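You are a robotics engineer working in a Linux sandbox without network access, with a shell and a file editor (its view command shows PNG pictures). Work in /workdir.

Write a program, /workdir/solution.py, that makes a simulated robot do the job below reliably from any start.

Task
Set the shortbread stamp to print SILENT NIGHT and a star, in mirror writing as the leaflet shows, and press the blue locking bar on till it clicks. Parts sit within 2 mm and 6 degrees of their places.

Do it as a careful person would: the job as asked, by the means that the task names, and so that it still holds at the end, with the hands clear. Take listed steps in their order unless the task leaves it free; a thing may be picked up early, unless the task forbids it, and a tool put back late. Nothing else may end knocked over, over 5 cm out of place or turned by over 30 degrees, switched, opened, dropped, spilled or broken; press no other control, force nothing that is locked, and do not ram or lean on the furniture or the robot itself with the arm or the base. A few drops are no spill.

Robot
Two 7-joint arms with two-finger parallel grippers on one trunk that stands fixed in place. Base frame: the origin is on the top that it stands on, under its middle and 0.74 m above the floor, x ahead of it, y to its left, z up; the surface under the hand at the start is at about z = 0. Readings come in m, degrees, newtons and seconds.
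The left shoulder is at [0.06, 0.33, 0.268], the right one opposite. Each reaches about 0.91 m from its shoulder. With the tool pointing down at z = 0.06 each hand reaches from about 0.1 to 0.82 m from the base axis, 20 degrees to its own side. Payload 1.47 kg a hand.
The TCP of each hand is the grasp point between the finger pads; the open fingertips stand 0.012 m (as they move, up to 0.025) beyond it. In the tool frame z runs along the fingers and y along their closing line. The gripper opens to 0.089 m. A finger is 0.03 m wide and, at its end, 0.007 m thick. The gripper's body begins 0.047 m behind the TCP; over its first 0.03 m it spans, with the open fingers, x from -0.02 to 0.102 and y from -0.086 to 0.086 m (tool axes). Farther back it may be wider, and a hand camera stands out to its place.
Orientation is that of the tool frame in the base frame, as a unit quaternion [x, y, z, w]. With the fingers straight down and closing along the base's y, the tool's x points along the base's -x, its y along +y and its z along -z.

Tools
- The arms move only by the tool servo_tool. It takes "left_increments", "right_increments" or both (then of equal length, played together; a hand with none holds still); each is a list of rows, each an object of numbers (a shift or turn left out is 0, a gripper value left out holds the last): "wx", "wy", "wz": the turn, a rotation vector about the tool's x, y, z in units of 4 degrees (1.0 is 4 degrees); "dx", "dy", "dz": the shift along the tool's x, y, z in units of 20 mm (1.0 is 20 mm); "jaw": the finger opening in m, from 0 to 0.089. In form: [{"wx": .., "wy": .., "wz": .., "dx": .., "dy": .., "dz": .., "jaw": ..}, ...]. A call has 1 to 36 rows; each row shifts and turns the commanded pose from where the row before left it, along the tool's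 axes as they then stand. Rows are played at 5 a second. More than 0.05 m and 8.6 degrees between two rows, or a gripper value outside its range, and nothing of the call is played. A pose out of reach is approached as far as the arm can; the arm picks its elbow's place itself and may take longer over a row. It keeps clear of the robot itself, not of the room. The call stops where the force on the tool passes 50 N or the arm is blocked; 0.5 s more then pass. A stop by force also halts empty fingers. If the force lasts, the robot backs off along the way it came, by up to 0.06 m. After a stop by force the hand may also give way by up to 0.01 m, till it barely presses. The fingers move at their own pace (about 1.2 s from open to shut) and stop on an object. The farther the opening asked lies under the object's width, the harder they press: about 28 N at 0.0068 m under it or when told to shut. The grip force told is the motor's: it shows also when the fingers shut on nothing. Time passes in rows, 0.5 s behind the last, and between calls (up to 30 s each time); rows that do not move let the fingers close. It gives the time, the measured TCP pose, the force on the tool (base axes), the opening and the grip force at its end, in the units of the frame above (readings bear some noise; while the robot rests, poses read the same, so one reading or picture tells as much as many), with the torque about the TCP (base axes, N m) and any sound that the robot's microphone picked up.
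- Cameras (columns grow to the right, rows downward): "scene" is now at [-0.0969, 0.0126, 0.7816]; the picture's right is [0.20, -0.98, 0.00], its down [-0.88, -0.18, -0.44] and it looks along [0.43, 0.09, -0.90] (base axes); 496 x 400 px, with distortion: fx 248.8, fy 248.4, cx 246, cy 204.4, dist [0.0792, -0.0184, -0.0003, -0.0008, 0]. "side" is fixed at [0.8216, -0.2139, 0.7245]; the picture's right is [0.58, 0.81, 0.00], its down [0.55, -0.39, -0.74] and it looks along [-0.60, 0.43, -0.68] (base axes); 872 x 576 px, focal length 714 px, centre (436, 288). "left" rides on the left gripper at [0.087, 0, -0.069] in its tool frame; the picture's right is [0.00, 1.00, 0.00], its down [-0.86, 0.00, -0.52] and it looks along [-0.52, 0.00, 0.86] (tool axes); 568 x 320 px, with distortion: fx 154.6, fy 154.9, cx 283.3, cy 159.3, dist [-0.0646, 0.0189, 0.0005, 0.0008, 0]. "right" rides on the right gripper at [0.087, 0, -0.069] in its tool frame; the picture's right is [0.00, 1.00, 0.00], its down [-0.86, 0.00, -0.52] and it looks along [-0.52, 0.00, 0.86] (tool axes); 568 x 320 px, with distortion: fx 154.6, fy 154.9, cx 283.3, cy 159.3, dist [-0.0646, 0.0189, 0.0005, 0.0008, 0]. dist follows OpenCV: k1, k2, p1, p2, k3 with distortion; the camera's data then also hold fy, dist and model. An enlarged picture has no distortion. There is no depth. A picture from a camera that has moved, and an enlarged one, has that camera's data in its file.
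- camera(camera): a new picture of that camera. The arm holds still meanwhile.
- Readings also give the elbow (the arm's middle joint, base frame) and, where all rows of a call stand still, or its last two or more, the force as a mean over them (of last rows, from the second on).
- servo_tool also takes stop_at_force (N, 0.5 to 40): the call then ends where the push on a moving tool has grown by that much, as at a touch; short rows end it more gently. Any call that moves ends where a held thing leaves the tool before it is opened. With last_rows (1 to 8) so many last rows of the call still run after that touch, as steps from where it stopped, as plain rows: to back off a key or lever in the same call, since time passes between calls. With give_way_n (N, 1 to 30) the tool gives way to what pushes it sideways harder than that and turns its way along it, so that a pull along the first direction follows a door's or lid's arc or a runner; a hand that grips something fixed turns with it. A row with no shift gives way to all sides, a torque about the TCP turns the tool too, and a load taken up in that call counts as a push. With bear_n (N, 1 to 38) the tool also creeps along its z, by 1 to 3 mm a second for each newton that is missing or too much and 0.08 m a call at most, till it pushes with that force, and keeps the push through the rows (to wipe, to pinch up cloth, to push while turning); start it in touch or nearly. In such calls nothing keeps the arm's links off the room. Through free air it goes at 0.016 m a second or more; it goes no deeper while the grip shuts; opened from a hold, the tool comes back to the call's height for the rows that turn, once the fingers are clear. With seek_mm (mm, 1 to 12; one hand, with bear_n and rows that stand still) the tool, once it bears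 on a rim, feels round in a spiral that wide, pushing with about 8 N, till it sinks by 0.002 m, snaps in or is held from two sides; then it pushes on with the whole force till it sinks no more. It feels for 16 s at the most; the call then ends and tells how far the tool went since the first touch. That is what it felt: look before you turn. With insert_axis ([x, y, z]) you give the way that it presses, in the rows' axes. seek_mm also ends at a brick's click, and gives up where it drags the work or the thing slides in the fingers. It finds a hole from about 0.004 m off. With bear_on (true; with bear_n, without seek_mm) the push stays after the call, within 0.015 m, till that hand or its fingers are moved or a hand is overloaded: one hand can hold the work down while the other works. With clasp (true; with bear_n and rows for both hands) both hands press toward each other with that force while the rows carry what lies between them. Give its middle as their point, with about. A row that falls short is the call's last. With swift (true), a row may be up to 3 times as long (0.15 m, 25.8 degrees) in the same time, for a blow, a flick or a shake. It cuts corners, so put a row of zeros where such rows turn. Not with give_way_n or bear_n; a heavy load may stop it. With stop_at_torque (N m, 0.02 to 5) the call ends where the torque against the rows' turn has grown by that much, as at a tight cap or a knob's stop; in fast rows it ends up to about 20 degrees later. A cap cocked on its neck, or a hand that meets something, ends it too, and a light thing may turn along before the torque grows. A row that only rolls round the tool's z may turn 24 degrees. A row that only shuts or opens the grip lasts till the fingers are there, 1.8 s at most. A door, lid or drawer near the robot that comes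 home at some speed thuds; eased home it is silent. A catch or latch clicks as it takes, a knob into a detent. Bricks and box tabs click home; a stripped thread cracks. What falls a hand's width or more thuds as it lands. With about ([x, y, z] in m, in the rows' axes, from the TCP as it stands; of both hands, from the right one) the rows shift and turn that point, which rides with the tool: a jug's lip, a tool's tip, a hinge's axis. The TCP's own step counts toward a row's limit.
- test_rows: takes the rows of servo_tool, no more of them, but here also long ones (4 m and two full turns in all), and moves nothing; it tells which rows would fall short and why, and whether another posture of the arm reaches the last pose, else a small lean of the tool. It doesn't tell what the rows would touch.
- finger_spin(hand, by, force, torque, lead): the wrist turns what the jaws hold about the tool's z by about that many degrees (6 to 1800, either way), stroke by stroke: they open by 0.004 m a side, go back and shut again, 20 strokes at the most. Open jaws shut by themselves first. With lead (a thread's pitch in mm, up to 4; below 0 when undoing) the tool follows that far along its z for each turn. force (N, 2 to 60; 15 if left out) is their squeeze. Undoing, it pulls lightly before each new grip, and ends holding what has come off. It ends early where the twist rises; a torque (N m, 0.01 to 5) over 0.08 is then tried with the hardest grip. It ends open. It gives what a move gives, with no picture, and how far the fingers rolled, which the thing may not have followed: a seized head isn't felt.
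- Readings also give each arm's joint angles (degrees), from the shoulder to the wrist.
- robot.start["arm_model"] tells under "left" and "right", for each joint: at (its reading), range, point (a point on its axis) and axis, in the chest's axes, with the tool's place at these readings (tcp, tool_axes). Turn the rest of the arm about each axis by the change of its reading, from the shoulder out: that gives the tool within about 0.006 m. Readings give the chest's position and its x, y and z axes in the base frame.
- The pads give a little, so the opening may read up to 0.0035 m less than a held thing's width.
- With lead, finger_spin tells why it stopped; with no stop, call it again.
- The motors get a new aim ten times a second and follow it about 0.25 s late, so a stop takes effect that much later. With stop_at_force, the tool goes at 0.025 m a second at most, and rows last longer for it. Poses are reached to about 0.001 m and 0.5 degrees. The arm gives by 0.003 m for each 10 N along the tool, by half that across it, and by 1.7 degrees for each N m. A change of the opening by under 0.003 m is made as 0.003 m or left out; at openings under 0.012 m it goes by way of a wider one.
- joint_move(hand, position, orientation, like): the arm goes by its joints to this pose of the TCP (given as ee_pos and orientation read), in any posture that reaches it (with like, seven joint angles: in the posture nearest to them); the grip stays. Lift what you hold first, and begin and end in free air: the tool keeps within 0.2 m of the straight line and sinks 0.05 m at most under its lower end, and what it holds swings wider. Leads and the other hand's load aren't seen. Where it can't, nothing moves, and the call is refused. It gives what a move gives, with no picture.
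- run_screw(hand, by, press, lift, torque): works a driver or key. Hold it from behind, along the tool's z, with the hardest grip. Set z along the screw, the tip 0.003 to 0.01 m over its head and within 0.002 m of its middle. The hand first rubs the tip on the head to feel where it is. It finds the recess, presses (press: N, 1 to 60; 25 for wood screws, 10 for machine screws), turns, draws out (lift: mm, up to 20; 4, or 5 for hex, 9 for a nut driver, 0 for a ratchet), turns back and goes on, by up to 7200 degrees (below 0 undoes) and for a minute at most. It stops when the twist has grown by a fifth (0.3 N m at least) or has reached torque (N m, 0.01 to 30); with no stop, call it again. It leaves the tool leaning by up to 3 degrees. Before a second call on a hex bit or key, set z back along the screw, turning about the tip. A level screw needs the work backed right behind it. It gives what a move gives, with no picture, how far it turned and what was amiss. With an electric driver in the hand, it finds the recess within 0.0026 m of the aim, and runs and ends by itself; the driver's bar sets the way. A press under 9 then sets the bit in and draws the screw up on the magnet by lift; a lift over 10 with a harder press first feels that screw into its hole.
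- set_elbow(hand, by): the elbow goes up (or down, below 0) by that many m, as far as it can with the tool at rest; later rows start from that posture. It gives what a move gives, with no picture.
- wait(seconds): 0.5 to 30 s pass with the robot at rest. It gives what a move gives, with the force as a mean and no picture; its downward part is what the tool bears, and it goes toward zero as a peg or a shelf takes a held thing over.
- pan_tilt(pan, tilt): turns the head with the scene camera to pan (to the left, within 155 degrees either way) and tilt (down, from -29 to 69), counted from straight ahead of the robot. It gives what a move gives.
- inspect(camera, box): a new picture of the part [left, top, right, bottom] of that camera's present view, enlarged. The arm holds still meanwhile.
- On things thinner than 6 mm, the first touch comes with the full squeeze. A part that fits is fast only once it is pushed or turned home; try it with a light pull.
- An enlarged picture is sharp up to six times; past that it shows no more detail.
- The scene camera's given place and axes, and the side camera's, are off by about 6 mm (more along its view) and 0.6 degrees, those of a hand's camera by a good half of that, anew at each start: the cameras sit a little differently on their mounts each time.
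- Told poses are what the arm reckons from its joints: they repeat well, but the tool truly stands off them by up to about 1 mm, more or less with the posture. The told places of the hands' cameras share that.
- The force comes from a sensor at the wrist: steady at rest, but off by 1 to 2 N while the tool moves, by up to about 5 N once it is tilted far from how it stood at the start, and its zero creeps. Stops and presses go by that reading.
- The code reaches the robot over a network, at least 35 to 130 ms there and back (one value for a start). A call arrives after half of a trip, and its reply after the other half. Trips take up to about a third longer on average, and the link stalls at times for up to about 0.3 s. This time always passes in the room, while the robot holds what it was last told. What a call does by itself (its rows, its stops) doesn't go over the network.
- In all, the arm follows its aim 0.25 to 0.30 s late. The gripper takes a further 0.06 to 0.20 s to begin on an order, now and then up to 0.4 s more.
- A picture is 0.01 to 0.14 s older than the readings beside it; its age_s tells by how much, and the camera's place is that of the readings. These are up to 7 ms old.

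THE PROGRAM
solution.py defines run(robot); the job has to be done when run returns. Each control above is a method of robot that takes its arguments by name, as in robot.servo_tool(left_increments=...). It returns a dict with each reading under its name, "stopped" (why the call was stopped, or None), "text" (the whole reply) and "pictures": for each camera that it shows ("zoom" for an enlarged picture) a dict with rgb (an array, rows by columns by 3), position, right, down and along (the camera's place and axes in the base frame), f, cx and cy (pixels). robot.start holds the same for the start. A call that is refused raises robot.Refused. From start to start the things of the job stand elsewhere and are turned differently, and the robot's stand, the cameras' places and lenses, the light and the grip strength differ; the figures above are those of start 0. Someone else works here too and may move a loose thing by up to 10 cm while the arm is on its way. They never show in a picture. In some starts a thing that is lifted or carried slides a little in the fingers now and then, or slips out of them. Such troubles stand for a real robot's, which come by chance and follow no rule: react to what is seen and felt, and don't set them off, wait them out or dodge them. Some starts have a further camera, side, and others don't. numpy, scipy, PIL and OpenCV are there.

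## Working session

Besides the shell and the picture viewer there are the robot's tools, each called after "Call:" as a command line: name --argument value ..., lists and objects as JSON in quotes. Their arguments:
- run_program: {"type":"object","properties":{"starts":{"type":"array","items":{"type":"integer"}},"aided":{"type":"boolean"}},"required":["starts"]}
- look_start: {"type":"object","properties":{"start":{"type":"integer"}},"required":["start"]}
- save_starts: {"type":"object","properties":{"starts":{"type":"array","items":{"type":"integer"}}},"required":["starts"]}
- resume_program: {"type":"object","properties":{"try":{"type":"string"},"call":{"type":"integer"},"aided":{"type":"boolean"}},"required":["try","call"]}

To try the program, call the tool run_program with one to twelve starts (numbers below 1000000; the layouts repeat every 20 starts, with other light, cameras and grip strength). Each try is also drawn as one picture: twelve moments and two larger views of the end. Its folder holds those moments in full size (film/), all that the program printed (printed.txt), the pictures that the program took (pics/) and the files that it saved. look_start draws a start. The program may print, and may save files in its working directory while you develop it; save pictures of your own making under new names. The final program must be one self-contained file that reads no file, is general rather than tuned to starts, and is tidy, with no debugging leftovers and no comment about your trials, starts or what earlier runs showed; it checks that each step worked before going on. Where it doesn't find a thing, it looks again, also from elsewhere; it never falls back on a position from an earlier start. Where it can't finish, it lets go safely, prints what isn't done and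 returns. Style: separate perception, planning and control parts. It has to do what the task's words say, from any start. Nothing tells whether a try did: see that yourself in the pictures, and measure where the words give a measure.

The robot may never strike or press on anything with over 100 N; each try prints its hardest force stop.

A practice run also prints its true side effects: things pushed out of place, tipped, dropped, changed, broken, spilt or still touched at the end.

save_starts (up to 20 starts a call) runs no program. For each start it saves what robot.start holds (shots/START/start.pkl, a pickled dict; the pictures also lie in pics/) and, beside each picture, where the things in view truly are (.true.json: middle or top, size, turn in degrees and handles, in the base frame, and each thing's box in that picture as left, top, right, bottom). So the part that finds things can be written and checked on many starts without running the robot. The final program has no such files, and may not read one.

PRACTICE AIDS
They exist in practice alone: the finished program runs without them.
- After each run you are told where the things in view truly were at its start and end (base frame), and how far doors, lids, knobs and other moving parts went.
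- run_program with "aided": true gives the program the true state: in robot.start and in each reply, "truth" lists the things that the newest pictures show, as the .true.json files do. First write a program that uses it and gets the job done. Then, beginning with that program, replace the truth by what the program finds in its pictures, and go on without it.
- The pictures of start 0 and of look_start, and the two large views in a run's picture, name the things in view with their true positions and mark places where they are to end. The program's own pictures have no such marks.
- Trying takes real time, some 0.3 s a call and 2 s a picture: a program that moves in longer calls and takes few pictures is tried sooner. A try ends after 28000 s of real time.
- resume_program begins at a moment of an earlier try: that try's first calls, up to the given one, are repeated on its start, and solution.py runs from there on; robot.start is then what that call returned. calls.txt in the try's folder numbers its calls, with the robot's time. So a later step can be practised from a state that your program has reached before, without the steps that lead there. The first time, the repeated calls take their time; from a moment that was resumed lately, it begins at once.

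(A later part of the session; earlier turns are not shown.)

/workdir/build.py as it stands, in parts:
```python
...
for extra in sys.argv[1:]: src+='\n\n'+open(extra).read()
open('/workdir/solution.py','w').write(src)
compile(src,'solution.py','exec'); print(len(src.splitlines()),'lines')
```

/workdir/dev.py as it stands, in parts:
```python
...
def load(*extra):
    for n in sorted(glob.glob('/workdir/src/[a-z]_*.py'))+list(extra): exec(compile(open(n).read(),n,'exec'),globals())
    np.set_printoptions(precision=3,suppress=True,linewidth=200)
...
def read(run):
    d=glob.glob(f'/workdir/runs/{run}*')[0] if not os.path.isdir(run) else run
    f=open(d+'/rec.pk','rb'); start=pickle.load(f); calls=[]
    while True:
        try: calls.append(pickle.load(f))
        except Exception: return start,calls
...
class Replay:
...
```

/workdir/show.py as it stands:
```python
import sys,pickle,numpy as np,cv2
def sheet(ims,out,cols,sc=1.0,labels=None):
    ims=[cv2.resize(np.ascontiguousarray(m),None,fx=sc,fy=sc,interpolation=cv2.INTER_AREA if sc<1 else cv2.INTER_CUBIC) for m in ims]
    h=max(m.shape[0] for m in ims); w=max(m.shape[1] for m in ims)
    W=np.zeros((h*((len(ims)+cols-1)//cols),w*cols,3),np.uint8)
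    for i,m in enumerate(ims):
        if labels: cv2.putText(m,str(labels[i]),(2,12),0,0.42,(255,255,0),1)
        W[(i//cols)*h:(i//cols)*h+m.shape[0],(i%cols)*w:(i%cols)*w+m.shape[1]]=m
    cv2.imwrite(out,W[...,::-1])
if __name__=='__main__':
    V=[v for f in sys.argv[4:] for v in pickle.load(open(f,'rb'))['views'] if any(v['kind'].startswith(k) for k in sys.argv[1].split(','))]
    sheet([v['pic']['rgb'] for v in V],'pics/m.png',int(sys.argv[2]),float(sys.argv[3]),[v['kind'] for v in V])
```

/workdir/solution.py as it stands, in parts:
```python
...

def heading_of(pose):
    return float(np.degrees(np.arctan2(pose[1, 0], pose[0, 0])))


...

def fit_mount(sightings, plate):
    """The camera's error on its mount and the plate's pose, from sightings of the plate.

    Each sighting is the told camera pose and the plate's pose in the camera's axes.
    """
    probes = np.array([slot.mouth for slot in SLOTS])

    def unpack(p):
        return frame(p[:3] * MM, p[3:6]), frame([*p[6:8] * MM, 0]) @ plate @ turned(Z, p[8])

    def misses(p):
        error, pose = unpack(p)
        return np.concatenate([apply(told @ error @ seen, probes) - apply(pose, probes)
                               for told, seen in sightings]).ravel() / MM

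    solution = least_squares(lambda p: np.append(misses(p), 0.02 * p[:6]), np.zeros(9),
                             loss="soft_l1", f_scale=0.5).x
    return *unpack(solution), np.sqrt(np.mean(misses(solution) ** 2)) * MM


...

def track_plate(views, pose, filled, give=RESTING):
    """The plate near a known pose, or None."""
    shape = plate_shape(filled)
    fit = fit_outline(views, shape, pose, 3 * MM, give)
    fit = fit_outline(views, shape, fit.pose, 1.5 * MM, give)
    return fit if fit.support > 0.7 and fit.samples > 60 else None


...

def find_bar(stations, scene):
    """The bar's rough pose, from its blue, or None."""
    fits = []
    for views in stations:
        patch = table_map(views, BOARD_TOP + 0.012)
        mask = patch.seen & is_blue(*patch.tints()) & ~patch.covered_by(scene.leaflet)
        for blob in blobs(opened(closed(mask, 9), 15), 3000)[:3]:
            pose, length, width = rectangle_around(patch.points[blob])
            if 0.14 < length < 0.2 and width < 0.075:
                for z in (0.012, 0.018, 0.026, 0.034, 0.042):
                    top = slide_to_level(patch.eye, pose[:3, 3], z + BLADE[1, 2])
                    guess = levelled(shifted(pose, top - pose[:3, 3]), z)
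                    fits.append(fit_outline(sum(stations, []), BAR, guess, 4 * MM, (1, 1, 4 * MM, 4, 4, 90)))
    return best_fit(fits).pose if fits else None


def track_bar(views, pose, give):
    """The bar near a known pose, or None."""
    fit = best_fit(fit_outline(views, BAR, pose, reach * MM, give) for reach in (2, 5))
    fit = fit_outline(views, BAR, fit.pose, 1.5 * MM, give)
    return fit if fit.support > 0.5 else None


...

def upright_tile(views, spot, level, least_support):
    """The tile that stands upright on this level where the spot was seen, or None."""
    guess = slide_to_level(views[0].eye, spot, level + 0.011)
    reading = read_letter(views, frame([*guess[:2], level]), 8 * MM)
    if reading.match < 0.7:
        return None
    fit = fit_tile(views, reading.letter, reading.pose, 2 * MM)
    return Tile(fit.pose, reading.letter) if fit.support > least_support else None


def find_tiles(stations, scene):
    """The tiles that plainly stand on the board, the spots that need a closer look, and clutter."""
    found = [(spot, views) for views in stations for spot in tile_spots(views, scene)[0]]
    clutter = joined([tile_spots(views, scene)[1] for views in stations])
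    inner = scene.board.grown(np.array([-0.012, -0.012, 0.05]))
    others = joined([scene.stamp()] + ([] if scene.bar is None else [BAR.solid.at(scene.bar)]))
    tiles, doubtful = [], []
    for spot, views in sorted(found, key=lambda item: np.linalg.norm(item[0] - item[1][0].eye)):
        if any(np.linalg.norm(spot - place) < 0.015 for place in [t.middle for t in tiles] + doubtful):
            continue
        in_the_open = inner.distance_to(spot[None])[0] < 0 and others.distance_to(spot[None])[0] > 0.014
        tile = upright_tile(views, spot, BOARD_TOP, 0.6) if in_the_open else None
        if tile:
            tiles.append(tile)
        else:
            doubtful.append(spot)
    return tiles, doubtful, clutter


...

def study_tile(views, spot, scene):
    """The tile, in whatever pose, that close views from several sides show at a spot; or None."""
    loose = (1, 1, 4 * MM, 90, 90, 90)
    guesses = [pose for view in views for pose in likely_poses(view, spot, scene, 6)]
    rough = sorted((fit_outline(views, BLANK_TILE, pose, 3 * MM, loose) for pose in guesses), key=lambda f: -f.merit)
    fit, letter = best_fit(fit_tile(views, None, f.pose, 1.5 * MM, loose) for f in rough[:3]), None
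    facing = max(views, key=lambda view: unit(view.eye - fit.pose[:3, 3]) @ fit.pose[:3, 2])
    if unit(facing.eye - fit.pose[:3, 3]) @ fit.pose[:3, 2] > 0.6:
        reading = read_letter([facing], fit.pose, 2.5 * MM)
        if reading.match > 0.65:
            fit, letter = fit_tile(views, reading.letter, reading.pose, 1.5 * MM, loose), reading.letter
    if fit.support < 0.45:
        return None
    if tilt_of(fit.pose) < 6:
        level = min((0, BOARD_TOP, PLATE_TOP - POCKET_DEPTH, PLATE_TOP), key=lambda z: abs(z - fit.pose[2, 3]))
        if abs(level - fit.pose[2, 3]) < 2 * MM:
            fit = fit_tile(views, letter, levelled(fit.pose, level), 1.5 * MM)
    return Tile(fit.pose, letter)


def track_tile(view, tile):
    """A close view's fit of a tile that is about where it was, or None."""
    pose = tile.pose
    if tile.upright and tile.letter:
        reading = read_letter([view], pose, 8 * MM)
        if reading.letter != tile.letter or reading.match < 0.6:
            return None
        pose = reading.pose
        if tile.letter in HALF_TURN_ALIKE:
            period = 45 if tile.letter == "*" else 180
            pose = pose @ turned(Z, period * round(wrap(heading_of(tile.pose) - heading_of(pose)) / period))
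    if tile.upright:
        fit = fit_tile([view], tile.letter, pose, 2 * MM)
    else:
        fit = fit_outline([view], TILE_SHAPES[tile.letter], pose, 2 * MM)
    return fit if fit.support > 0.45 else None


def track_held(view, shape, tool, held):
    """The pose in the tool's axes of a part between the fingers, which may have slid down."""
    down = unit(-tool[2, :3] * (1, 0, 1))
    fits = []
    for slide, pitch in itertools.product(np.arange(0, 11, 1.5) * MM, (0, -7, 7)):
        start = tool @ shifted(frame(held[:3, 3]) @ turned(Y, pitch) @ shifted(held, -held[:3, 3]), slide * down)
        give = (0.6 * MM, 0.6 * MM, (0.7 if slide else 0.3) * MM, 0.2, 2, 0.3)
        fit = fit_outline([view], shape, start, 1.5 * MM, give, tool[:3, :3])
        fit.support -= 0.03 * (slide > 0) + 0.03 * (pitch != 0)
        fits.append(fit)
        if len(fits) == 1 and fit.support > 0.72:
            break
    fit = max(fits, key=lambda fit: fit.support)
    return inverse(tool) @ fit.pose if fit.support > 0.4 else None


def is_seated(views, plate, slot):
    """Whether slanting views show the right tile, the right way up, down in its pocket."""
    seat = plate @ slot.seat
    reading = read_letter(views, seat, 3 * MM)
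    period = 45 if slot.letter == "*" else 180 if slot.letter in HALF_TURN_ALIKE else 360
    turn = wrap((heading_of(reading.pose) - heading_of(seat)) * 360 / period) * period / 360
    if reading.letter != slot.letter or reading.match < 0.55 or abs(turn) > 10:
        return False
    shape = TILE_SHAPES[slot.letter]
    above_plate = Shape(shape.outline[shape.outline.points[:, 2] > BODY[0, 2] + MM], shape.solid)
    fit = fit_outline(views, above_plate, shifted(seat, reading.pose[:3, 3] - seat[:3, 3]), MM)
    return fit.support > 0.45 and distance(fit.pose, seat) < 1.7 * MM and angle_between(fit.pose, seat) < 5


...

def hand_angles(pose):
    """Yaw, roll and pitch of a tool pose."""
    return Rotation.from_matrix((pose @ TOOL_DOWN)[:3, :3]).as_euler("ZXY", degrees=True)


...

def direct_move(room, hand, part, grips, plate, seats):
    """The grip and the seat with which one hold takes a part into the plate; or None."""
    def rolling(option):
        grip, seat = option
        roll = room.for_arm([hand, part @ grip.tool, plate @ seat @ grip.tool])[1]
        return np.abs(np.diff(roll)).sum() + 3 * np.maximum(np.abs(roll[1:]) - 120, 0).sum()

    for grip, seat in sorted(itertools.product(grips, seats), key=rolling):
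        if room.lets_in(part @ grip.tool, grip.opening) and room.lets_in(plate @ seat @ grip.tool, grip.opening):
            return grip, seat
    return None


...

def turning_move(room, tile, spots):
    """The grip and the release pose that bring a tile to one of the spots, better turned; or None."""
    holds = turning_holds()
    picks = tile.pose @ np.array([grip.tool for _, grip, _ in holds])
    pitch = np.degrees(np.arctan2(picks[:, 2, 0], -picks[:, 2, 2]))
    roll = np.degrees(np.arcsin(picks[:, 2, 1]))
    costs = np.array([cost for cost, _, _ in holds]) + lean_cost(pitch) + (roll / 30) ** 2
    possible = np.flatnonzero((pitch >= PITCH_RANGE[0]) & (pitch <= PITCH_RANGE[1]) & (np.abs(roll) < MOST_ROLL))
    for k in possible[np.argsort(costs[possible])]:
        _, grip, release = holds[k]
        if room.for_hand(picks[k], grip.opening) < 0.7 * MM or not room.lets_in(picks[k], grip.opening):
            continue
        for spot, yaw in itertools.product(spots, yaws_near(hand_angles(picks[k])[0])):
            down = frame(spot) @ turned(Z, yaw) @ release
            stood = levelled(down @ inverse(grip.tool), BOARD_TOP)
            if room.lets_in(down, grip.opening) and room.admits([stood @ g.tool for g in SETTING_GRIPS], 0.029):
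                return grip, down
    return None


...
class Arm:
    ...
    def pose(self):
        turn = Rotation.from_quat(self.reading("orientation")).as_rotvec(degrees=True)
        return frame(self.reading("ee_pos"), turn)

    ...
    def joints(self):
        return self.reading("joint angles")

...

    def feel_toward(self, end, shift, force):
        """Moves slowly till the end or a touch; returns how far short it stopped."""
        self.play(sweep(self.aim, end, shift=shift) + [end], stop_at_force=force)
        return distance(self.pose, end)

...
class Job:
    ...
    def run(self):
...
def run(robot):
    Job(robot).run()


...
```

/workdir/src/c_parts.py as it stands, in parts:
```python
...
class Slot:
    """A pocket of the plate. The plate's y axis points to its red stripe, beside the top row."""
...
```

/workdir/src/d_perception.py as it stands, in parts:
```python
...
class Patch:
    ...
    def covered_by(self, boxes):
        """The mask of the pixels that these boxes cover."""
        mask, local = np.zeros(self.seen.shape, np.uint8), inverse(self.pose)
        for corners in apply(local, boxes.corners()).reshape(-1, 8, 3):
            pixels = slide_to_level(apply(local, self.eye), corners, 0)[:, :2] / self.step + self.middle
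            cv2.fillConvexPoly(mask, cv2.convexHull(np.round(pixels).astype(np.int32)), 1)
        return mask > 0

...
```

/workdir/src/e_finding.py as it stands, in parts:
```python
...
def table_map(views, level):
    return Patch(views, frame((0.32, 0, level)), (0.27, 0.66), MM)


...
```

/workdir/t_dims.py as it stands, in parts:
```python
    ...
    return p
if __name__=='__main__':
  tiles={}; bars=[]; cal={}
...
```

Call:
run_program --starts '[12,5,9]'

```text
start 12: the program ran to its end; ended at 678 s after 481 calls; force stops 0; side effects: none; picture: runs/011_start12/film.png
truly, at the start (base frame, m): stamp plate middle [0.254, 0.008, 0.024], turned -90.0 degrees; letter s tile middle [0.411, -0.248, 0.021], turned 118.0 degrees; letter i tile middle [0.261, 0.141, 0.021], turned 168.0 degrees; letter l tile middle [0.161, 0.239, 0.021], turned 64.0 degrees; letter e tile middle [0.352, 0.116, 0.021], turned 7.0 degrees; letter n tile middle [0.223, -0.223, 0.021], turned -169.0 degrees; letter t tile middle [0.407, 0.151, 0.021], turned 125.0 degrees; letter n tile middle [0.161, -0.285, 0.021], turned 107.0 degrees; letter i tile middle [0.302, 0.257, 0.021], turned 101.0 degrees; letter g tile middle [0.415, -0.183, 0.021], turned -103.0 degrees; letter h tile middle [0.257, 0.184, 0.021], turned -121.0 degrees; letter t tile middle [0.298, 0.329, 0.021], turned -2.0 degrees; star tile middle [0.254, -0.177, 0.021], turned 104.0 degrees; locking bar middle [0.389, 0.008, 0.025], turned -90.0 degrees; letter j tile middle [0.323, -0.132, 0.021], turned -175.0 degrees; letter o tile middle [0.261, -0.132, 0.021], turned -172.0 degrees
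truly, at the end (base frame, m): stamp plate middle [0.255, -0.002, 0.024], turned -90.0 degrees; letter s tile middle [0.292, -0.072, 0.031], turned 90.0 degrees; letter i tile middle [0.219, -0.044, 0.031], turned 90.0 degrees; letter l tile middle [0.291, -0.015, 0.031], turned -89.0 degrees; letter e tile middle [0.291, 0.013, 0.031], turned -89.0 degrees; letter n tile middle [0.291, 0.041, 0.031], turned -90.0 degrees; letter t tile middle [0.218, 0.04, 0.031], turned -90.0 degrees; letter n tile middle [0.219, -0.072, 0.031], turned 90.0 degrees; letter i tile middle [0.292, -0.043, 0.031], turned 90.0 degrees; letter g tile middle [0.219, -0.016, 0.031], turned -90.0 degrees; letter h tile middle [0.219, 0.012, 0.031], turned -90.0 degrees; letter t tile middle [0.291, 0.069, 0.031], turned -90.0 degrees; star tile middle [0.218, 0.068, 0.031], turned 90.0 degrees; locking bar middle [0.255, -0.002, 0.033], turned -90.0 degrees; letter y tile middle [0.262, -0.248, 0.021], turned -10.0 degrees
Trouble: the right arm found no way to its work.
Trouble: the part would not go into its place.
The stamp is set and its bar has clicked home.
wall 1197 cpu 60

start 5: the program ran to its end; ended at 850 s after 590 calls; force stops 0; side effects: none; picture: runs/011_start5/film.png
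truly, at the start (base frame, m): stamp plate middle [0.266, 0.006, 0.024], turned -90.0 degrees; letter s tile middle [0.344, -0.285, 0.021], turned 105.0 degrees; letter i tile middle [0.34, 0.271, 0.021], turned -26.0 degrees; letter l tile middle [0.15, 0.183, 0.015], turned 65.0 degrees; letter e tile middle [0.411, 0.17, 0.021], turned -47.0 degrees; letter n tile middle [0.337, -0.227, 0.021], turned 54.0 degrees; letter t tile middle [0.417, 0.107, 0.021], turned 50.0 degrees; letter n tile middle [0.373, -0.339, 0.021], turned 87.0 degrees; letter i tile middle [0.276, 0.31, 0.021], turned 111.0 degrees; letter g tile middle [0.348, -0.176, 0.021], turned -67.0 degrees; letter h tile middle [0.156, 0.223, 0.017], turned 45.0 degrees; letter t tile middle [0.384, 0.247, 0.021], turned -161.0 degrees; star tile middle [0.199, -0.298, 0.021], turned 37.0 degrees; locking bar middle [0.413, -0.063, 0.023], turned -81.0 degrees; shortbread stamp leaflet middle [0.579, -0.024, 0.133], turned -91.0 degrees; green work board middle [0.306, 0.006, 0.009], turned -90.0 degrees
truly, at the end (base frame, m): stamp plate middle [0.266, 0.006, 0.024], turned -90.0 degrees; letter s tile middle [0.303, -0.064, 0.031], turned 90.0 degrees; letter i tile middle [0.302, -0.036, 0.031], turned -90.0 degrees; letter l tile middle [0.303, -0.008, 0.031], turned -90.0 degrees; letter e tile middle [0.303, 0.02, 0.031], turned -90.0 degrees; letter n tile middle [0.303, 0.048, 0.031], turned 90.0 degrees; letter t tile middle [0.23, 0.048, 0.031], turned -90.0 degrees; letter n tile middle [0.23, -0.064, 0.031], turned 91.0 degrees; letter i tile middle [0.23, -0.036, 0.031], turned 91.0 degrees; letter g tile middle [0.231, -0.008, 0.031], turned -90.0 degrees; letter h tile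 middle [0.231, 0.02, 0.031], turned 90.0 degrees; letter t tile middle [0.303, 0.076, 0.031], turned -90.0 degrees; star tile middle [0.231, 0.076, 0.031], turned 90.0 degrees; locking bar middle [0.266, 0.006, 0.033], turned -90.0 degrees; letter y tile middle [0.274, -0.25, 0.021], turned -10.0 degrees
Trouble: the fingers did not get hold of the part.
Trouble: the left arm found no way to its work.
Trouble: tile * is not seen to sit in its pocket.
The stamp is set and its bar has clicked home.
wall 1395 cpu 100

start 9: the program ran to its end; ended at 656 s after 446 calls; force stops 0; side effects: none; picture: runs/011_start9/film.png
truly, at the start (base frame, m): stamp plate middle [0.222, -0.072, 0.024], turned -159.0 degrees; letter s tile middle [0.279, -0.39, 0.021], turned 134.0 degrees; letter i tile middle [0.255, 0.088, 0.021], turned 49.0 degrees; letter l tile middle [0.149, 0.188, 0.015], turned 83.0 degrees; letter e tile middle [0.395, 0.113, 0.021], turned 88.0 degrees; letter n tile middle [0.197, -0.336, 0.021], turned 168.0 degrees; letter t tile middle [0.365, 0.06, 0.021], turned -21.0 degrees; letter n tile middle [0.443, -0.271, 0.021], turned -51.0 degrees; letter i tile middle [0.139, 0.135, 0.011], turned -104.0 degrees; letter g tile middle [0.294, -0.253, 0.021], turned -18.0 degrees; letter h tile middle [0.278, 0.241, 0.021], turned -126.0 degrees; letter t tile middle [0.332, 0.237, 0.021], turned 94.0 degrees; star tile middle [0.194, -0.428, 0.011], turned 170.0 degrees; locking bar middle [0.4, -0.05, 0.025], turned -90.0 degrees; shortbread stamp leaflet middle [0.57, -0.05, 0.133], turned -90.0 degrees; sweet bun middle [0.857, 0.009, 0.286]
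truly, at the end (base frame, m): stamp plate middle [0.222, -0.072, 0.024], turned -159.0 degrees; letter s tile middle [0.279, -0.39, 0.021], turned 134.0 degrees; letter i tile middle [0.255, 0.088, 0.021], turned 49.0 degrees; letter l tile middle [0.149, 0.188, 0.015], turned 83.0 degrees; letter e tile middle [0.395, 0.113, 0.021], turned 88.0 degrees; letter n tile middle [0.197, -0.336, 0.021], turned 168.0 degrees; letter t tile middle [0.365, 0.06, 0.021], turned -21.0 degrees; letter n tile middle [0.274, -0.091, 0.031], turned 21.0 degrees; letter i tile middle [0.139, 0.135, 0.011], turned -104.0 degrees; letter g tile middle [0.294, -0.253, 0.021], turned -18.0 degrees; letter h tile middle [0.278, 0.241, 0.021], turned -126.0 degrees; letter t tile middle [0.321, 0.177, 0.021], turned 96.0 degrees; star tile middle [0.194, -0.428, 0.011], turned 170.0 degrees; locking bar middle [0.4, -0.05, 0.025], turned -90.0 degrees; letter y tile middle [0.272, -0.306, 0.021], turned -10.0 degrees; letter o tile middle [0.272, -0.19, 0.021], turned -172.0 degrees
Trouble: a tile is not where it was.
Trouble: the right arm found no place to look from.
Trouble: a tile is not where it was.
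Trouble: a tile is not where it was.
Trouble: the right arm found no place to look from.
Trouble: a tile is not where it was.
Trouble: a tile is not where it was.
Trouble: the right arm found no place to look from.
Not done: the bar is not locked. Tiles that are not set: T E L I S * T H G I N.
wall 946 cpu 100
```

View /workdir/runs/011_start12/film.png

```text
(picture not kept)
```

```bash
cd /workdir && cat > trace.py <<'EOF'
"""trace.py RUN [from to]: replays a run with its own solution.py and logs the steps; keeps perception calls in LOG."""
import sys,glob,functools,pickle,time
import numpy as np
import dev
def replay(run,verbose=True,span=(0,1e9),quiet=()):
    d=glob.glob(f'/workdir/runs/{run}')[0]
    ns={'__name__':'sol'}; import types; m=types.ModuleType('sol'); sys.modules['sol']=m; ns=m.__dict__
    exec(compile(open(d+'/solution.py').read(),'sol.py','exec'),ns)
    r=dev.Replay(d); LOG=[]; lines=[]
    def now():
        for k in range(r.k-1,-1,-1):
            x=r.calls[k][2]
            if isinstance(x,dict) and 'time_s' in x: return x['time_s']
        return 0
    def say(*a):
        if verbose and span[0]<=r.k<=span[1] and a[0] not in quiet: print(f'{r.k:3d} {now():4.0f}s',*a)
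    def P(T): return '(%.0f %.0f %.1f | h%.0f t%.0f)'%(*T[:3,3]*1e3,ns['heading_of'](T),ns['tilt_of'](T))
    def H(T): return '(%.0f %.0f %.0f | y%.0f r%.0f p%.0f)'%(*T[:3,3]*1e3,*ns['hand_angles'](T))
    def rel(A,B): D=np.linalg.inv(A)@B; return np.round(np.r_[D[:3,3]*1e3,ns['rotvec'](D)],1)
    import copy
    def hook(name,show,owner=None):
        o=ns[owner] if owner else None; f=getattr(o,name) if o else ns[name]
        static=o is not None and isinstance(o.__dict__[name],staticmethod)
        def g(*a,**k):
            a0=[copy.copy(x) if type(x).__name__ in('Tile','Scene') else x for x in a]
            for x in a0:
                if type(x).__name__=='Scene': x.tiles=list(x.tiles); x.filled=set(x.filled)
            a0=[set(x) if isinstance(x,set) else x for x in a0]
            try: out=f(*a,**k)
            except ns['Trouble'] as e: raise
            LOG.append((name,r.k,a0,out))
            s=show(a0,out)
            if s is not None: say(name,s)
            return out
        if o: setattr(o,name,staticmethod(g) if static else g)
        else: ns[name]=g
    F=lambda f:'None' if f is None else 's%.2f n%d'%(f.support,f.samples)
    hook('track_tile',lambda a,o:f'{a[1].letter} {P(a[1].pose)} {F(o)} {rel(a[1].pose,o.pose)[[0,1,5]] if o else ""}')
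    hook('track_held',lambda a,o:'None' if o is None else f'{rel(a[3],o)}')
    hook('track_plate',lambda a,o:f'{F(o)} {rel(a[1],o.pose)[[0,1,5]] if o else ""}' if o is None or o.support<0.85 or np.abs(rel(a[1],o.pose)[:2]).max()>1.5 else None)
    hook('track_bar',lambda a,o:f'{F(o)} {P(a[1])} {rel(a[1],o.pose) if o else ""}')
    hook('is_seated',lambda a,o:None if o else f'{a[2].letter} NO')
    hook('study_tile',lambda a,o:f'{np.round(a[1]*1e3)} -> '+('None' if o is None else f'{o.letter} {P(o.pose)}'))
    hook('upright_tile',lambda a,o:None if o else f'{np.round(a[1]*1e3)} None')
    hook('find_tiles',lambda a,o:f'{"".join(sorted(t.letter for t in o[0]))} doubtful {[tuple(int(v) for v in s[:2]*1e3) for s in o[1]]} clutter {len(o[2].poses)}')
    hook('find_bar',lambda a,o:'None' if o is None else P(o))
    hook('fit_mount',lambda a,o:f'n{len(a[0])} rms {o[2]*1e3:.2f}')
    hook('turning_move',lambda a,o:f'{a[1].letter} {P(a[1].pose)} '+('None' if o is None else f'pick {H(a[1].pose@o[0].tool)} w{o[0].width*1e3:.0f} down {H(o[1])} tile {P(o[1]@np.linalg.inv(o[0].tool))}'))
    hook('direct_move',lambda a,o:None if o else f'{P(a[2])} None')
    hook('feel_toward',lambda a,o:f'{a[0].name[0]} short {o*1e3:.1f} {(a[0].link.readings["stopped"] or "")[:22]}' if o>0.0028 else None,'Arm')
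    hook('feel_in',lambda a,o:f'{a[0].name[0]} {o} {np.round((a[0].pose[:3,3]-a[1][:3,3])*1e3,1)} gap {a[0].gap*1e3:.1f}','Handler')
    hook('_go',lambda a,o:None if o else f'{a[1].name} FAILED from {H(a[1].aim)} j7 {a[1].joints[6]:.0f}'+(f' to {H(a[2][0])}' if isinstance(a[2],list) else ''),'Cell')
    hook('reaches',lambda a,o:None if o else f'{a[0].name[0]} NO to {H(a[1][-1])} '+a[0].link.readings['text'][:int(__import__("os").environ.get("TXT",0))],'Arm')
    ns['print']=lambda *a:say('>>>',*a)
    job=ns['Job'](r)
    try: job.run()
    except dev.Diverged as e: print('diverged',e)
    return ns,LOG,job,r
if __name__=='__main__':
    import os
    replay(sys.argv[1],True,tuple(map(int,sys.argv[2:4])) or (0,1e9),os.environ.get('Q','').split(','))
EOF
TXT=200 python3 trace.py 011_start12 | cut -c1-260
```

```text
 22   42s fit_mount n4 rms 0.14
 44   67s fit_mount n4 rms 0.19
 52   70s find_bar (390 8 16.9 | h90 t1)
 52   70s find_tiles *EGHIIJNOSTTY doubtful [(489, 361), (487, -336), (161, 238), (161, -283)] clutter 9
 58   89s upright_tile [490. 361.  22.] None
 62   99s study_tile [490. 361.  22.] -> None
 70  112s upright_tile [ 487. -337.   22.] None
 73  115s study_tile [ 487. -337.   22.] -> None
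 76  119s track_tile S (411 -248 10.0 | h118 t0) s0.86 n295 [ 0.4 -0.3 -0.6]
 83  127s track_held [ 0.1 -0.1  0.  -0.   0.3 -0. ]
 87  132s feel_in r True [-0.2  0.4  0. ] gap 19.2
 90  134s direct_move (223 -223 10.0 | h11 t0) None
 90  134s direct_move (161 -285 10.0 | h107 t0) None
 95  145s track_tile I (301 257 10.0 | h100 t0) s0.86 n253 [-0.5 -0.8  0.5]
102  153s track_held [ 0.5  0.6  0.3 -0.1 -0.9  0.1]
103  153s track_plate s0.86 n353 [-0.3 -1.7  0.5]
106  158s feel_in l True [ 0.3 -0.5  0. ] gap 18.9
109  161s track_plate s0.84 n327 [ 0.1  0.2 -0.1]
109  161s direct_move (160 239 10.0 | h64 t0) None
112  164s track_tile T (296 329 10.0 | h-1 t0) s0.83 n259 [ 1.4  0.3 -0.3]
119  172s track_held [-0.5 -0.4 -0.1  0.  -0.3  0.1]
123  178s feel_in l True [ 0.5 -0.2 -0.2] gap 18.9
126  180s direct_move (160 239 10.0 | h64 t0) None
129  184s track_tile E (351 116 10.0 | h7 t0) s0.81 n302 [ 0.5 -0.5  1.1]
136  192s track_held [-0.1 -0.2 -0.   0.1 -0.4  0.2]
140  198s feel_in l True [ 0.4 -0.5 -0.1] gap 18.9
143  201s direct_move (160 239 10.0 | h64 t0) None
143  201s direct_move (223 -223 10.0 | h11 t0) None
143  201s direct_move (161 -285 10.0 | h107 t0) None
143  201s direct_move (223 -223 10.0 | h11 t0) None
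143  201s direct_move (161 -285 10.0 | h107 t0) None
146  206s reaches r NO to (160 239 81 | y-116 r-0 p0) right hand would fall short: row 19, 20 (row 19: the arm would meet the other arm; short by 0.03 m and 6.0 degrees; no clear posture reaches the last pose from here; it does with the tool turned by [1
147  206s reaches r NO to (160 239 81 | y-116 r-0 p0) right hand would fall short: row 21 (row 21: the arm would meet the other arm; short by 0.065 m and 0.0 degrees; no clear posture reaches the last pose from here; it does with the tool turned by [13.0
148  206s reaches r NO to (160 239 81 | y-116 r-0 p0) right hand would fall short: row 20, 21 (row 20: the arm would meet the other arm; short by 0.026 m and 0.0 degrees; no clear posture reaches the last pose from here; it does with the tool turned by [
149  206s reaches r NO to (160 239 81 | y-116 r-0 p0) right hand would fall short: row 21, 22 (row 21: the arm would meet the other arm; short by 0.028 m and 0.0 degrees; no clear posture reaches the last pose from here; it does with the tool turned by [
149  206s _go right FAILED from (280 -530 250 | y90 r-0 p0) j7 38 to (160 239 81 | y-116 r-0 p0)
149  206s >>> Trouble: the right arm found no way to its work.
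167  229s find_bar (390 8 17.8 | h90 t1)
171  244s find_tiles *GHIJNOTY doubtful [(487, 419), (487, -397), (161, 238), (161, -284)] clutter 8
177  254s upright_tile [488. 420.  22.] None
180  257s study_tile [488. 420.  22.] -> None
188  270s upright_tile [ 487. -398.   22.] None
191  273s study_tile [ 487. -398.   22.] -> None
191  273s direct_move (223 -223 10.0 | h11 t0) None
191  273s direct_move (161 -285 10.0 | h107 t0) None
191  273s direct_move (160 239 10.0 | h64 t0) None
191  273s direct_move (160 239 10.0 | h64 t0) None
196  282s track_tile N (223 -223 10.0 | h11 t0) s0.87 n292 [-1.  -0.4  0.6]
203  290s track_held [0.8 0.  0.1 0.1 0.7 0.2]
207  294s feel_toward l short 6.2 stopped in row 6 (left
208  298s feel_in l True [-0.1  0.2 -0.3] gap 18.9
211  300s track_plate None 
211  300s direct_move (160 239 10.0 | h64 t0) None
211  300s direct_move (160 239 10.0 | h64 t0) None
211  300s turning_move L (160 239 10.0 | h64 t0) pick (154 226 44 | y-116 r-0 p30) w19 down (295 232 48 | y-120 r0 p20) tile (299 238 11.9 | h60 t10)
214  306s track_tile L (160 239 10.0 | h64 t0) s0.82 n278 [ 0.1 -0.2 -0.2]
230  322s track_tile L (298 238 10.0 | h60 t0) s0.83 n259 [ 0.3 -0.1  0.2]
237  332s track_held [-0.2 -0.8  0.   0.  -2.2  0.1]
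241  336s feel_toward l short 7.2 stopped in row 5 (left
244  346s feel_in l True [ 0.6 -0.9  1.1] gap 18.9
247  349s track_plate s0.83 n251 [-0.   0.2 -0. ]
250  351s track_tile H (256 184 10.0 | h59 t0) s0.90 n291 [ 0.7 -0.   0.3]
257  358s track_held [ 0.3  0.2  0.1 -0.1 -1.1  0.1]
261  362s feel_toward l short 6.8 stopped in row 5 (left
262  365s feel_in l True [ 0.1 -0.1 -0.1] gap 18.9
265  368s track_plate s0.78 n188 [-0.4 -0.3 -0. ]
268  370s track_tile T (406 151 10.0 | h125 t0) s0.83 n258 [-0.6 -0.2  0.2]
275  380s track_held [-0.7 -0.  -1.9 -0.   1.9  0.1]
279  385s feel_in l True [ 0.4 -0.8 -1.9] gap 19.2
282  388s track_plate s0.80 n195 [ 0.2 -0.4 -0.1]
285  391s track_tile I (260 141 10.0 | h168 t0) s0.82 n253 [-0.7 -0.5  0. ]
292  399s track_held [-0.1  0.5 -0.2 -0.  -0.1  0. ]
296  404s feel_toward l short 6.4 stopped in row 5 (left
297  407s feel_in l True [-0.1 -0.5 -0.5] gap 19.2
300  409s track_plate s0.75 n159 [ 0.2  0.2 -0.2]
300  409s direct_move (161 -285 10.0 | h107 t0) None
305  420s track_tile G (415 -183 10.0 | h-105 t0) s0.88 n296 [-0.7  0.2  1. ]
312  427s track_held [ 0.1 -0.1  0.2 -0.  -0.5  0.1]
316  432s feel_toward r short 6.9 stopped in row 5 (righ
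317  435s feel_in r True [0.1 0.1 0.1] gap 18.9
320  438s direct_move (161 -285 10.0 | h107 t0) None
323  440s track_tile * (254 -177 10.0 | h-77 t0) s0.85 n274 [ 0.3 -0.1  0. ]
330  447s track_held [ 0.  -0.  -0.  -0.  -0.5  0.1]
334  452s feel_in r True [ 0.2 -0.2 -0.1] gap 18.9
337  455s direct_move (161 -285 10.0 | h107 t0) None
337  455s direct_move (161 -285 10.0 | h107 t0) None
337  455s turning_move N (161 -285 10.0 | h107 t0) pick (163 -285 48 | y-163 r0 p-30) w18 down (298 -301 50 | y-150 r0 p-20) tile (302 -299 12.1 | h120 t10)
340  459s track_tile N (161 -285 10.0 | h107 t0) s0.80 n291 [0.8 0.4 0.3]
356  477s track_tile N (302 -298 10.0 | h120 t0) s0.88 n292 [-0.2  0.8  0. ]
363  484s track_held [ 0.4 -0.   0.   0.   0.9  0.1]
367  488s feel_toward r short 6.0 stopped in row 4 (righ
368  492s feel_in r True [ 0.2  0.7 -0.3] gap 18.9
378  502s track_bar s0.88 n214 (390 8 17.8 | h90 t1) [-0.1  0.2 -0.6 -0.2  0.2  0. ]
385  508s track_held [ 0.4 -0.1  0.1 -0.  -0.2 -0.1]
386  508s track_plate s0.90 n162 [5.1 0.5 0.1]
389  512s feel_toward r short 12.4 stopped in row 7 (righ
393  526s feel_in r False [1.2 1.7 7.7] gap 11.9
395  528s track_held [-0.4 -0.2  0.3 -0.   0.1 -0.1]
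396  528s track_plate s0.96 n172 [11.4  0.5  0. ]
399  532s feel_toward r short 12.3 stopped in row 7 (righ
403  546s feel_in r False [-0.5  0.2 10.8] gap 11.9
405  547s track_held [-0.   0.3  0.1  0.  -0.2  0.1]
406  547s track_plate s0.93 n174 [ 9.1 -0.   0. ]
409  551s feel_toward r short 12.6 stopped in row 6 (righ
413  565s feel_in r False [-0.2  1.6 10.8] gap 11.9
414  566s >>> Trouble: the part would not go into its place.
438  593s find_bar (389 8 16.6 | h90 t1)
442  609s find_tiles JOY doubtful [] clutter 8
449  617s track_bar s0.90 n215 (389 8 16.6 | h90 t1) [-0.3  1.   0.9  0.3 -0.3  0.6]
456  623s track_held [ 0.1  0.4  0.  -0.   0.4  0.2]
457  623s track_plate s0.97 n161 [4.4 0.7 0. ]
460  627s feel_toward l short 12.8 stopped in row 6 (left
464  641s feel_in l False [ 0.2 -0.5  7.6] gap 11.9
466  642s track_held [-0.3  0.3  0.3 -0.  -0.   0.1]
467  642s track_plate s0.90 n176 [ 2.7 -0.2  0.1]
470  647s feel_toward l short 12.5 stopped in row 6 (left
474  660s feel_in l True [ 0.6 -0.7  1. ] gap 11.9
481  678s >>> The stamp is set and its bar has clicked home.
```

```bash
cd /workdir && Q=direct_move TXT=150 python3 trace.py 011_start9 0 215| cut -c1-230; echo; Q=direct_move,track_held,feel_toward TXT=150 python3 trace.py 011_start5 | grep -v "feel_in . True\|track_tile.*s0.[89]" | cut -c1-200
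```

```text
 10   19s track_plate s0.74 n1733 [ 0.5  0.  -0. ]
 22   40s fit_mount n4 rms 0.18
 44   65s fit_mount n4 rms 0.17
 52   68s find_bar (399 -51 20.2 | h90 t0)
 52   68s find_tiles EGHIJNOTTY doubtful [(441, -270), (528, 233), (281, -387), (478, -414), (157, 185), (146, 133), (199, -420), (163, -162), (482, -199), (485, -231)] clutter 9
 55   83s upright_tile [529. 233.  22.] None
 59   93s study_tile [529. 233.  22.] -> None
 63  104s upright_tile [157. 185.  22.] None
 66  108s study_tile [157. 185.  22.] -> L (154 186 5.5 | h83 t28)
 69  110s upright_tile [147. 134.  22.] None
 72  114s study_tile [147. 134.  22.] -> None (148 133 12.5 | h77 t98)
 78  131s upright_tile [ 164. -162.   22.] None
 81  134s study_tile [ 164. -162.   22.] -> None
 84  138s upright_tile [ 482. -200.   22.] None
 87  143s study_tile [ 482. -200.   22.] -> None
 90  145s upright_tile [ 486. -232.   22.] None
 93  151s study_tile [ 486. -232.   22.] -> None (479 -237 11.7 | h90 t90)
102  157s upright_tile [ 479. -415.   22.] None
105  160s study_tile [ 479. -415.   22.] -> None
108  164s upright_tile [ 199. -420.   22.] None
111  168s study_tile [ 199. -420.   22.] -> None
114  176s track_tile N (443 -271 10.0 | h129 t0) s0.79 n292 [-0.4  0.  -0.3]
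121  184s track_held [ 0.7  0.5  0.2 -0.1 -0.7  0.1]
125  189s feel_in r True [ 0.6  0.4 -0.1] gap 18.9
133  201s track_tile T (333 236 10.0 | h95 t0) None 
133  201s >>> Trouble: a tile is not where it was.
143  212s _go right FAILED from (280 -530 251 | y90 r-0 p0) j7 56
143  212s >>> Trouble: the right arm found no place to look from.
161  234s find_bar (399 -51 20.1 | h90 t1)
165  246s find_tiles EGHIJNOTTY doubtful [(529, 197), (477, -332), (281, -385), (146, 133), (156, 185), (199, -417), (543, -274), (563, -286)] clutter 8
168  253s upright_tile [530. 197.  22.] None
171  260s study_tile [530. 197.  22.] -> None
174  263s upright_tile [157. 185.  22.] None
177  267s study_tile [157. 185.  22.] -> L (155 186 -0.2 | h83 t29)
180  270s upright_tile [147. 134.  22.] None
183  273s study_tile [147. 134.  22.] -> None (148 134 13.8 | h74 t99)
189  288s upright_tile [ 543. -275.   22.] None
192  292s study_tile [ 543. -275.   22.] -> None
195  294s upright_tile [ 564. -287.   22.] None
198  298s study_tile [ 564. -287.   22.] -> None
201  300s upright_tile [ 478. -333.   22.] None
204  303s study_tile [ 478. -333.   22.] -> None
210  312s upright_tile [ 199. -418.   22.] None
213  316s study_tile [ 199. -418.   22.] -> None

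 22   43s fit_mount n4 rms 0.18
 44   68s fit_mount n4 rms 0.27
 52   71s find_bar (413 -62 15.2 | h99 t4)
 52   71s upright_tile [401.  45.  22.] None
 52   71s upright_tile [ 347. -161.   22.] None
 52   71s find_tiles *EGIIJNOSTTY doubtful [(373, -336), (401, 44), (474, -345), (483, 362), (162, 222), (158, 181), (347, -160)] clutter 1
 55   89s upright_tile [163. 223.  22.] None
 59  102s study_tile [163. 223.  22.] -> H (161 224 6.9 | h45 t30)
 62  104s upright_tile [159. 182.  22.] None
 65  109s study_tile [159. 182.  22.] -> L (155 181 5.8 | h66 t29)
 68  113s upright_tile [484. 362.  22.] None
 71  120s study_tile [484. 362.  22.] -> None
 74  124s upright_tile [401.  45.  22.] None
 77  128s study_tile [401.  45.  22.] -> None
 82  135s upright_tile [ 347. -161.   22.] None
 85  138s study_tile [ 347. -161.   22.] -> None
 91  143s upright_tile [ 475. -346.   22.] None
 94  146s study_tile [ 475. -346.   22.] -> None
186  262s turning_move L (155 181 5.8 | h66 t29) pick (146 185 42 | y-24 r0 p16) w18 down (304 182 49 | y30 r0 p35) tile (302 181 12.1 | h120 t10)
191  271s >>> Trouble: the fingers did not get hold of the part.
210  290s find_bar (412 -61 11.7 | h99 t6)
214  304s upright_tile [402.  45.  22.] None
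214  304s find_tiles *GIJOTY doubtful [(372, -337), (474, -402), (564, 243), (485, 423), (401, 45), (162, 223), (157, 182)] clutter 1
220  311s upright_tile [ 475. -402.   22.] None
223  315s study_tile [ 475. -402.   22.] -> None
226  319s upright_tile [402.  45.  22.] None
229  323s study_tile [402.  45.  22.] -> None
235  338s upright_tile [158. 182.  22.] None
236  338s reaches l NO to (189 188 116 | y10 r0 p20) left hand would fall short: row 10 (row 10: the arm would meet the robot's body; short by 0.003 m and 11.0 degrees; another posture of the arm reac
240  349s study_tile [158. 182.  22.] -> L (155 181 4.0 | h66 t30)
243  351s upright_tile [163. 224.  22.] None
244  351s reaches l NO to (157 193 116 | y-100 r0 p20) left hand would fall short: row 20, 21, 22, 23 (row 20: the arm would meet the robot's body; short by 0.011 m and 0.0 degrees; another posture of
245  351s reaches l NO to (157 193 116 | y-100 r0 p20) left hand would fall short: row 24, 27, 28, 29 (row 24: the arm would meet the robot's body; short by 0.01 m and 0.0 degrees; another posture of 
246  351s reaches l NO to (157 193 116 | y-100 r0 p20) left hand would fall short: row 22 (row 22: the arm would meet the robot's body; short by 0.023 m and 0.0 degrees; another posture of the arm rea
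247  351s reaches l NO to (157 193 116 | y-100 r0 p20) left hand would fall short: row 25 (row 25: the arm would meet the robot's body; short by 0.034 m and 0.0 degrees; another posture of the arm rea
248  351s reaches l NO to (142 200 116 | y-130 r0 p20) left hand would fall short: row 20, 21, 22, 24, 25, 26, 27 (row 20: the arm would meet the robot's body; short by 0.003 m and 8.0 degrees; anothe
249  351s reaches l NO to (142 200 116 | y-130 r0 p20) left hand would fall short: row 27, 28, 29, 30, 31, 32, 33 (row 27: the arm would meet the robot's body; short by 0.032 m and 0.0 degrees; anothe
250  351s reaches l NO to (142 200 116 | y-130 r0 p20) left hand would fall short: row 23, 24, 25 (row 23: joint 7 at its end (1 is at the shoulder); short by 0.0 m and 8.0 degrees; another posture of
251  351s reaches l NO to (142 200 116 | y-130 r0 p20) left hand would fall short: row 20, 21, 22, 24, 25, 26, 27 (row 20: the arm would meet the robot's body; short by 0.003 m and 8.0 degrees; anothe
254  357s study_tile [163. 224.  22.] -> H (161 223 7.6 | h45 t29)
257  361s upright_tile [565. 244.  22.] None
260  367s study_tile [565. 244.  22.] -> None
263  370s upright_tile [485. 423.  22.] None
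266  373s study_tile [485. 423.  22.] -> None
266  373s turning_move L (155 181 4.0 | h66 t30) pick (145 185 40 | y156 r-0 p-15) w18 down (300 180 51 | y150 r0 p-25) tile (303 178 14.1 | h60 t20)
269  379s turning_move L (154 182 4.0 | h66 t30) pick (145 186 43 | y156 r-0 p-15) w18 down (301 179 54 | y150 r0 p-25) tile (303 178 14.1 | h60 t20)
321  446s track_plate s0.83 n156 [-0.2  0.  -0.1]
376  517s turning_move H (161 223 7.6 | h45 t29) pick (148 216 42 | y-45 r22 p25) w18 down (300 215 49 | y-90 r0 p35) tile (300 218 12.1 | h0 t10)
387  539s reaches l NO to (300 198 95 | y-90 r0 p35) left hand would fall short: row 23, 24, 25, 26 (row 23: the arm would meet the other arm; short by 0.0 m and 4.0 degrees; another posture of the ar
388  539s reaches l NO to (300 198 95 | y-90 r0 p35) left hand would fall short: row 23, 24, 25, 26 (row 23: the arm would meet the other arm; short by 0.0 m and 4.0 degrees; another posture of the ar
388  539s _go left FAILED from (148 217 98 | y-45 r22 p25) j7 -144 to (300 198 95 | y-90 r0 p35)
388  539s >>> Trouble: the left arm found no way to its work.
412  568s find_bar (413 -63 15.4 | h99 t4)
416  588s is_seated G NO
420  594s upright_tile [401.  44.  22.] None
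420  594s find_tiles *JOY doubtful [(401, 43), (542, 245), (162, 221)] clutter 1
423  598s upright_tile [401.  44.  22.] None
426  606s study_tile [401.  44.  22.] -> None
431  616s upright_tile [162. 221.  22.] None
432  616s reaches l NO to (194 227 116 | y10 r0 p20) left hand would fall short: row 20, 21, 22, 23 (row 20: the arm would meet the robot's body; short by 0.011 m and 0.0 degrees; another posture of t
433  616s reaches l NO to (194 227 116 | y10 r0 p20) left hand would fall short: row 27, 28, 29 (row 27: the arm would meet the robot's body; short by 0.033 m and 0.0 degrees; another posture of the a
434  616s reaches l NO to (194 227 116 | y10 r0 p20) left hand would fall short: row 22 (row 22: the arm would meet the robot's body; short by 0.006 m and 0.0 degrees; another posture of the arm reach
435  616s reaches l NO to (194 227 116 | y10 r0 p20) left hand would fall short: row 25 (row 25: the arm would meet the robot's body; short by 0.025 m and 0.0 degrees; another posture of the arm reach
436  616s reaches l NO to (187 242 116 | y40 r0 p20) left hand would fall short: row 19, 20, 21, 22, 24, 25, 26, 27 (row 19: the arm would meet the robot's body; short by 0.001 m and 3.0 degrees; anot
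437  616s reaches l NO to (187 242 116 | y40 r0 p20) left hand would fall short: row 27, 28, 29, 30, 31, 32, 33 (row 27: the arm would meet the robot's body; short by 0.02 m and 0.0 degrees; another p
438  616s reaches l NO to (187 242 116 | y40 r0 p20) left hand would fall short: row 25, 26 (row 25: the arm would meet the robot's body; short by 0.034 m and 0.0 degrees; another posture of the arm r
439  616s reaches l NO to (187 242 116 | y40 r0 p20) left hand would fall short: row 28, 29 (row 28: the arm would meet the robot's body; short by 0.03 m and 0.0 degrees; another posture of the arm re
442  621s study_tile [162. 221.  22.] -> H (161 223 7.0 | h45 t29)
445  625s upright_tile [543. 245.  22.] None
448  631s study_tile [543. 245.  22.] -> None
448  631s turning_move H (161 223 7.0 | h45 t29) pick (149 216 42 | y-45 r21 p24) w18 down (304 222 49 | y30 r0 p35) tile (302 221 12.1 | h120 t10)
482  675s track_plate s0.83 n125 [-0.6 -0.  -0.1]
482  675s turning_move * (199 -298 10.0 | h37 t0) pick (201 -299 48 | y-53 r-0 p30) w18 down (319 -298 50 | y-60 r-0 p20) tile (321 -302 12.1 | h30 t10)
517  725s is_seated * NO
517  725s >>> Trouble: tile * is not seen to sit in its pocket.
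535  743s find_bar (413 -62 11.7 | h99 t1)
539  763s upright_tile [402.  45.  22.] None
539  763s find_tiles JOY doubtful [(402, 44), (477, -342), (487, 360)] clutter 1
542  769s upright_tile [488. 361.  22.] None
545  773s study_tile [488. 361.  22.] -> None
548  777s upright_tile [402.  45.  22.] None
551  784s study_tile [402.  45.  22.] -> None (390 52 21.2 | h-72 t96)
556  795s upright_tile [ 478. -343.   22.] None
559  799s study_tile [ 478. -343.   22.] -> None
563  804s is_seated G NO
570  813s track_bar s0.87 n212 (413 -62 11.7 | h99 t1) [-0.9  0.   3.7  0.8 -2.7  0.2]
590  850s >>> The stamp is set and its bar has clicked home.
```

```bash
cd /workdir && cat > cache.py <<'EOF'
import trace as T, pickle, os, sys, importlib.util
spec=importlib.util.spec_from_file_location('tr','/workdir/trace.py'); tr=importlib.util.module_from_spec(spec); spec.loader.exec_module(tr)
import dev, numpy as np
def convert(x):
    """Rebuilds an object of a replayed run with the classes of the present source."""
    n=type(x).__name__
    if n in('View','Boxes','Scene','Tile','Shape','Outline','Fit','Grip','Room','Chain'):
        y=object.__new__(getattr(dev,n)); y.__dict__.update({k:convert(v) for k,v in vars(x).items()}); return y
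    if n=='Slot': return dev.Slot(x.row,x.column)
    if isinstance(x,(list,tuple,set)): return type(x)(convert(v) for v in x)
    return x
def logged(run,names=None):
    f=f'/workdir/runs/{run}/log.pk'
    if not os.path.exists(f):
        ns,LOG,job,r=tr.replay(run,False); memo={}
        def conv(x):
            n=type(x).__name__
            if n=='View':
                if id(x) not in memo: y=object.__new__(dev.View); y.__dict__.update(vars(x)); y.blockers=convert(x.blockers); y.smooth=None; y.rgb=x.rgb.astype('f2'); memo[id(x)]=y
                return memo[id(x)]
            if isinstance(x,(list,tuple)): return type(x)(conv(v) for v in x)
            return convert(x)
        pickle.dump([(n,k,conv(a),conv(o)) for n,k,a,o in LOG if n not in('_go','reaches','feel_toward','feel_in')],open(f,'wb'))
    L=[e for e in pickle.load(open(f,'rb')) if names is None or e[0] in names]
    def fix(x):
        if type(x).__name__=='View':
            if x.smooth is None: x.rgb=x.rgb.astype('f4'); x.smooth=dev.cv2.GaussianBlur(x.rgb,(0,0),0.8)
        elif isinstance(x,(list,tuple)):
            for v in x: fix(v)
    for e in L: fix(e[2])
    return L
def maps(stations,s,spots=()):
    D=dev; ims=[]
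    for V in stations:
        P=D.table_map(V,0.022); im=np.clip(P.rgb*P.seen[...,None],0,255).astype('u1')
        for B,c in ((s.leaflet,(255,0,0)),(s.board,(255,255,0)),(s.clutter,(255,0,255)),(D.ROBOT_FEET,(0,0,255))):
            cs=D.cv2.findContours(P.covered_by(B).astype('u1'),D.cv2.RETR_LIST,D.cv2.CHAIN_APPROX_NONE)[0]; D.cv2.drawContours(im,cs,-1,c,1)
        for p in spots: D.cv2.circle(im,tuple(int(v) for v in (p[:2]-P.pose[:2,3])/1e-3+P.middle),20,(0,255,255),1)
        im=im.transpose(1,0,2)[::-1,::-1]; cols=np.flatnonzero(im.any(axis=(0,2))); ims.append(im)
    return ims
EOF
sed -i 's/^import trace as T, pickle/import pickle/' cache.py
cat > t.py <<'EOF'
import dev; dev.load(); from dev import *
from cache import *
ims=[]
for run in ('011_start9','011_start5'):
    n,k,(st,s),o=logged(run,['find_tiles'])[0]; s.clutter=o[2]
    m=maps(st,s,o[1]); ims+=[m[0][:,521:],m[1][:,:800]][::-1]
sheet(ims,'pics/m.png',2,1)
EOF
time python3 t.py
```

```text
real	3m49.588s
user	4m7.434s
sys	0m4.549s
```

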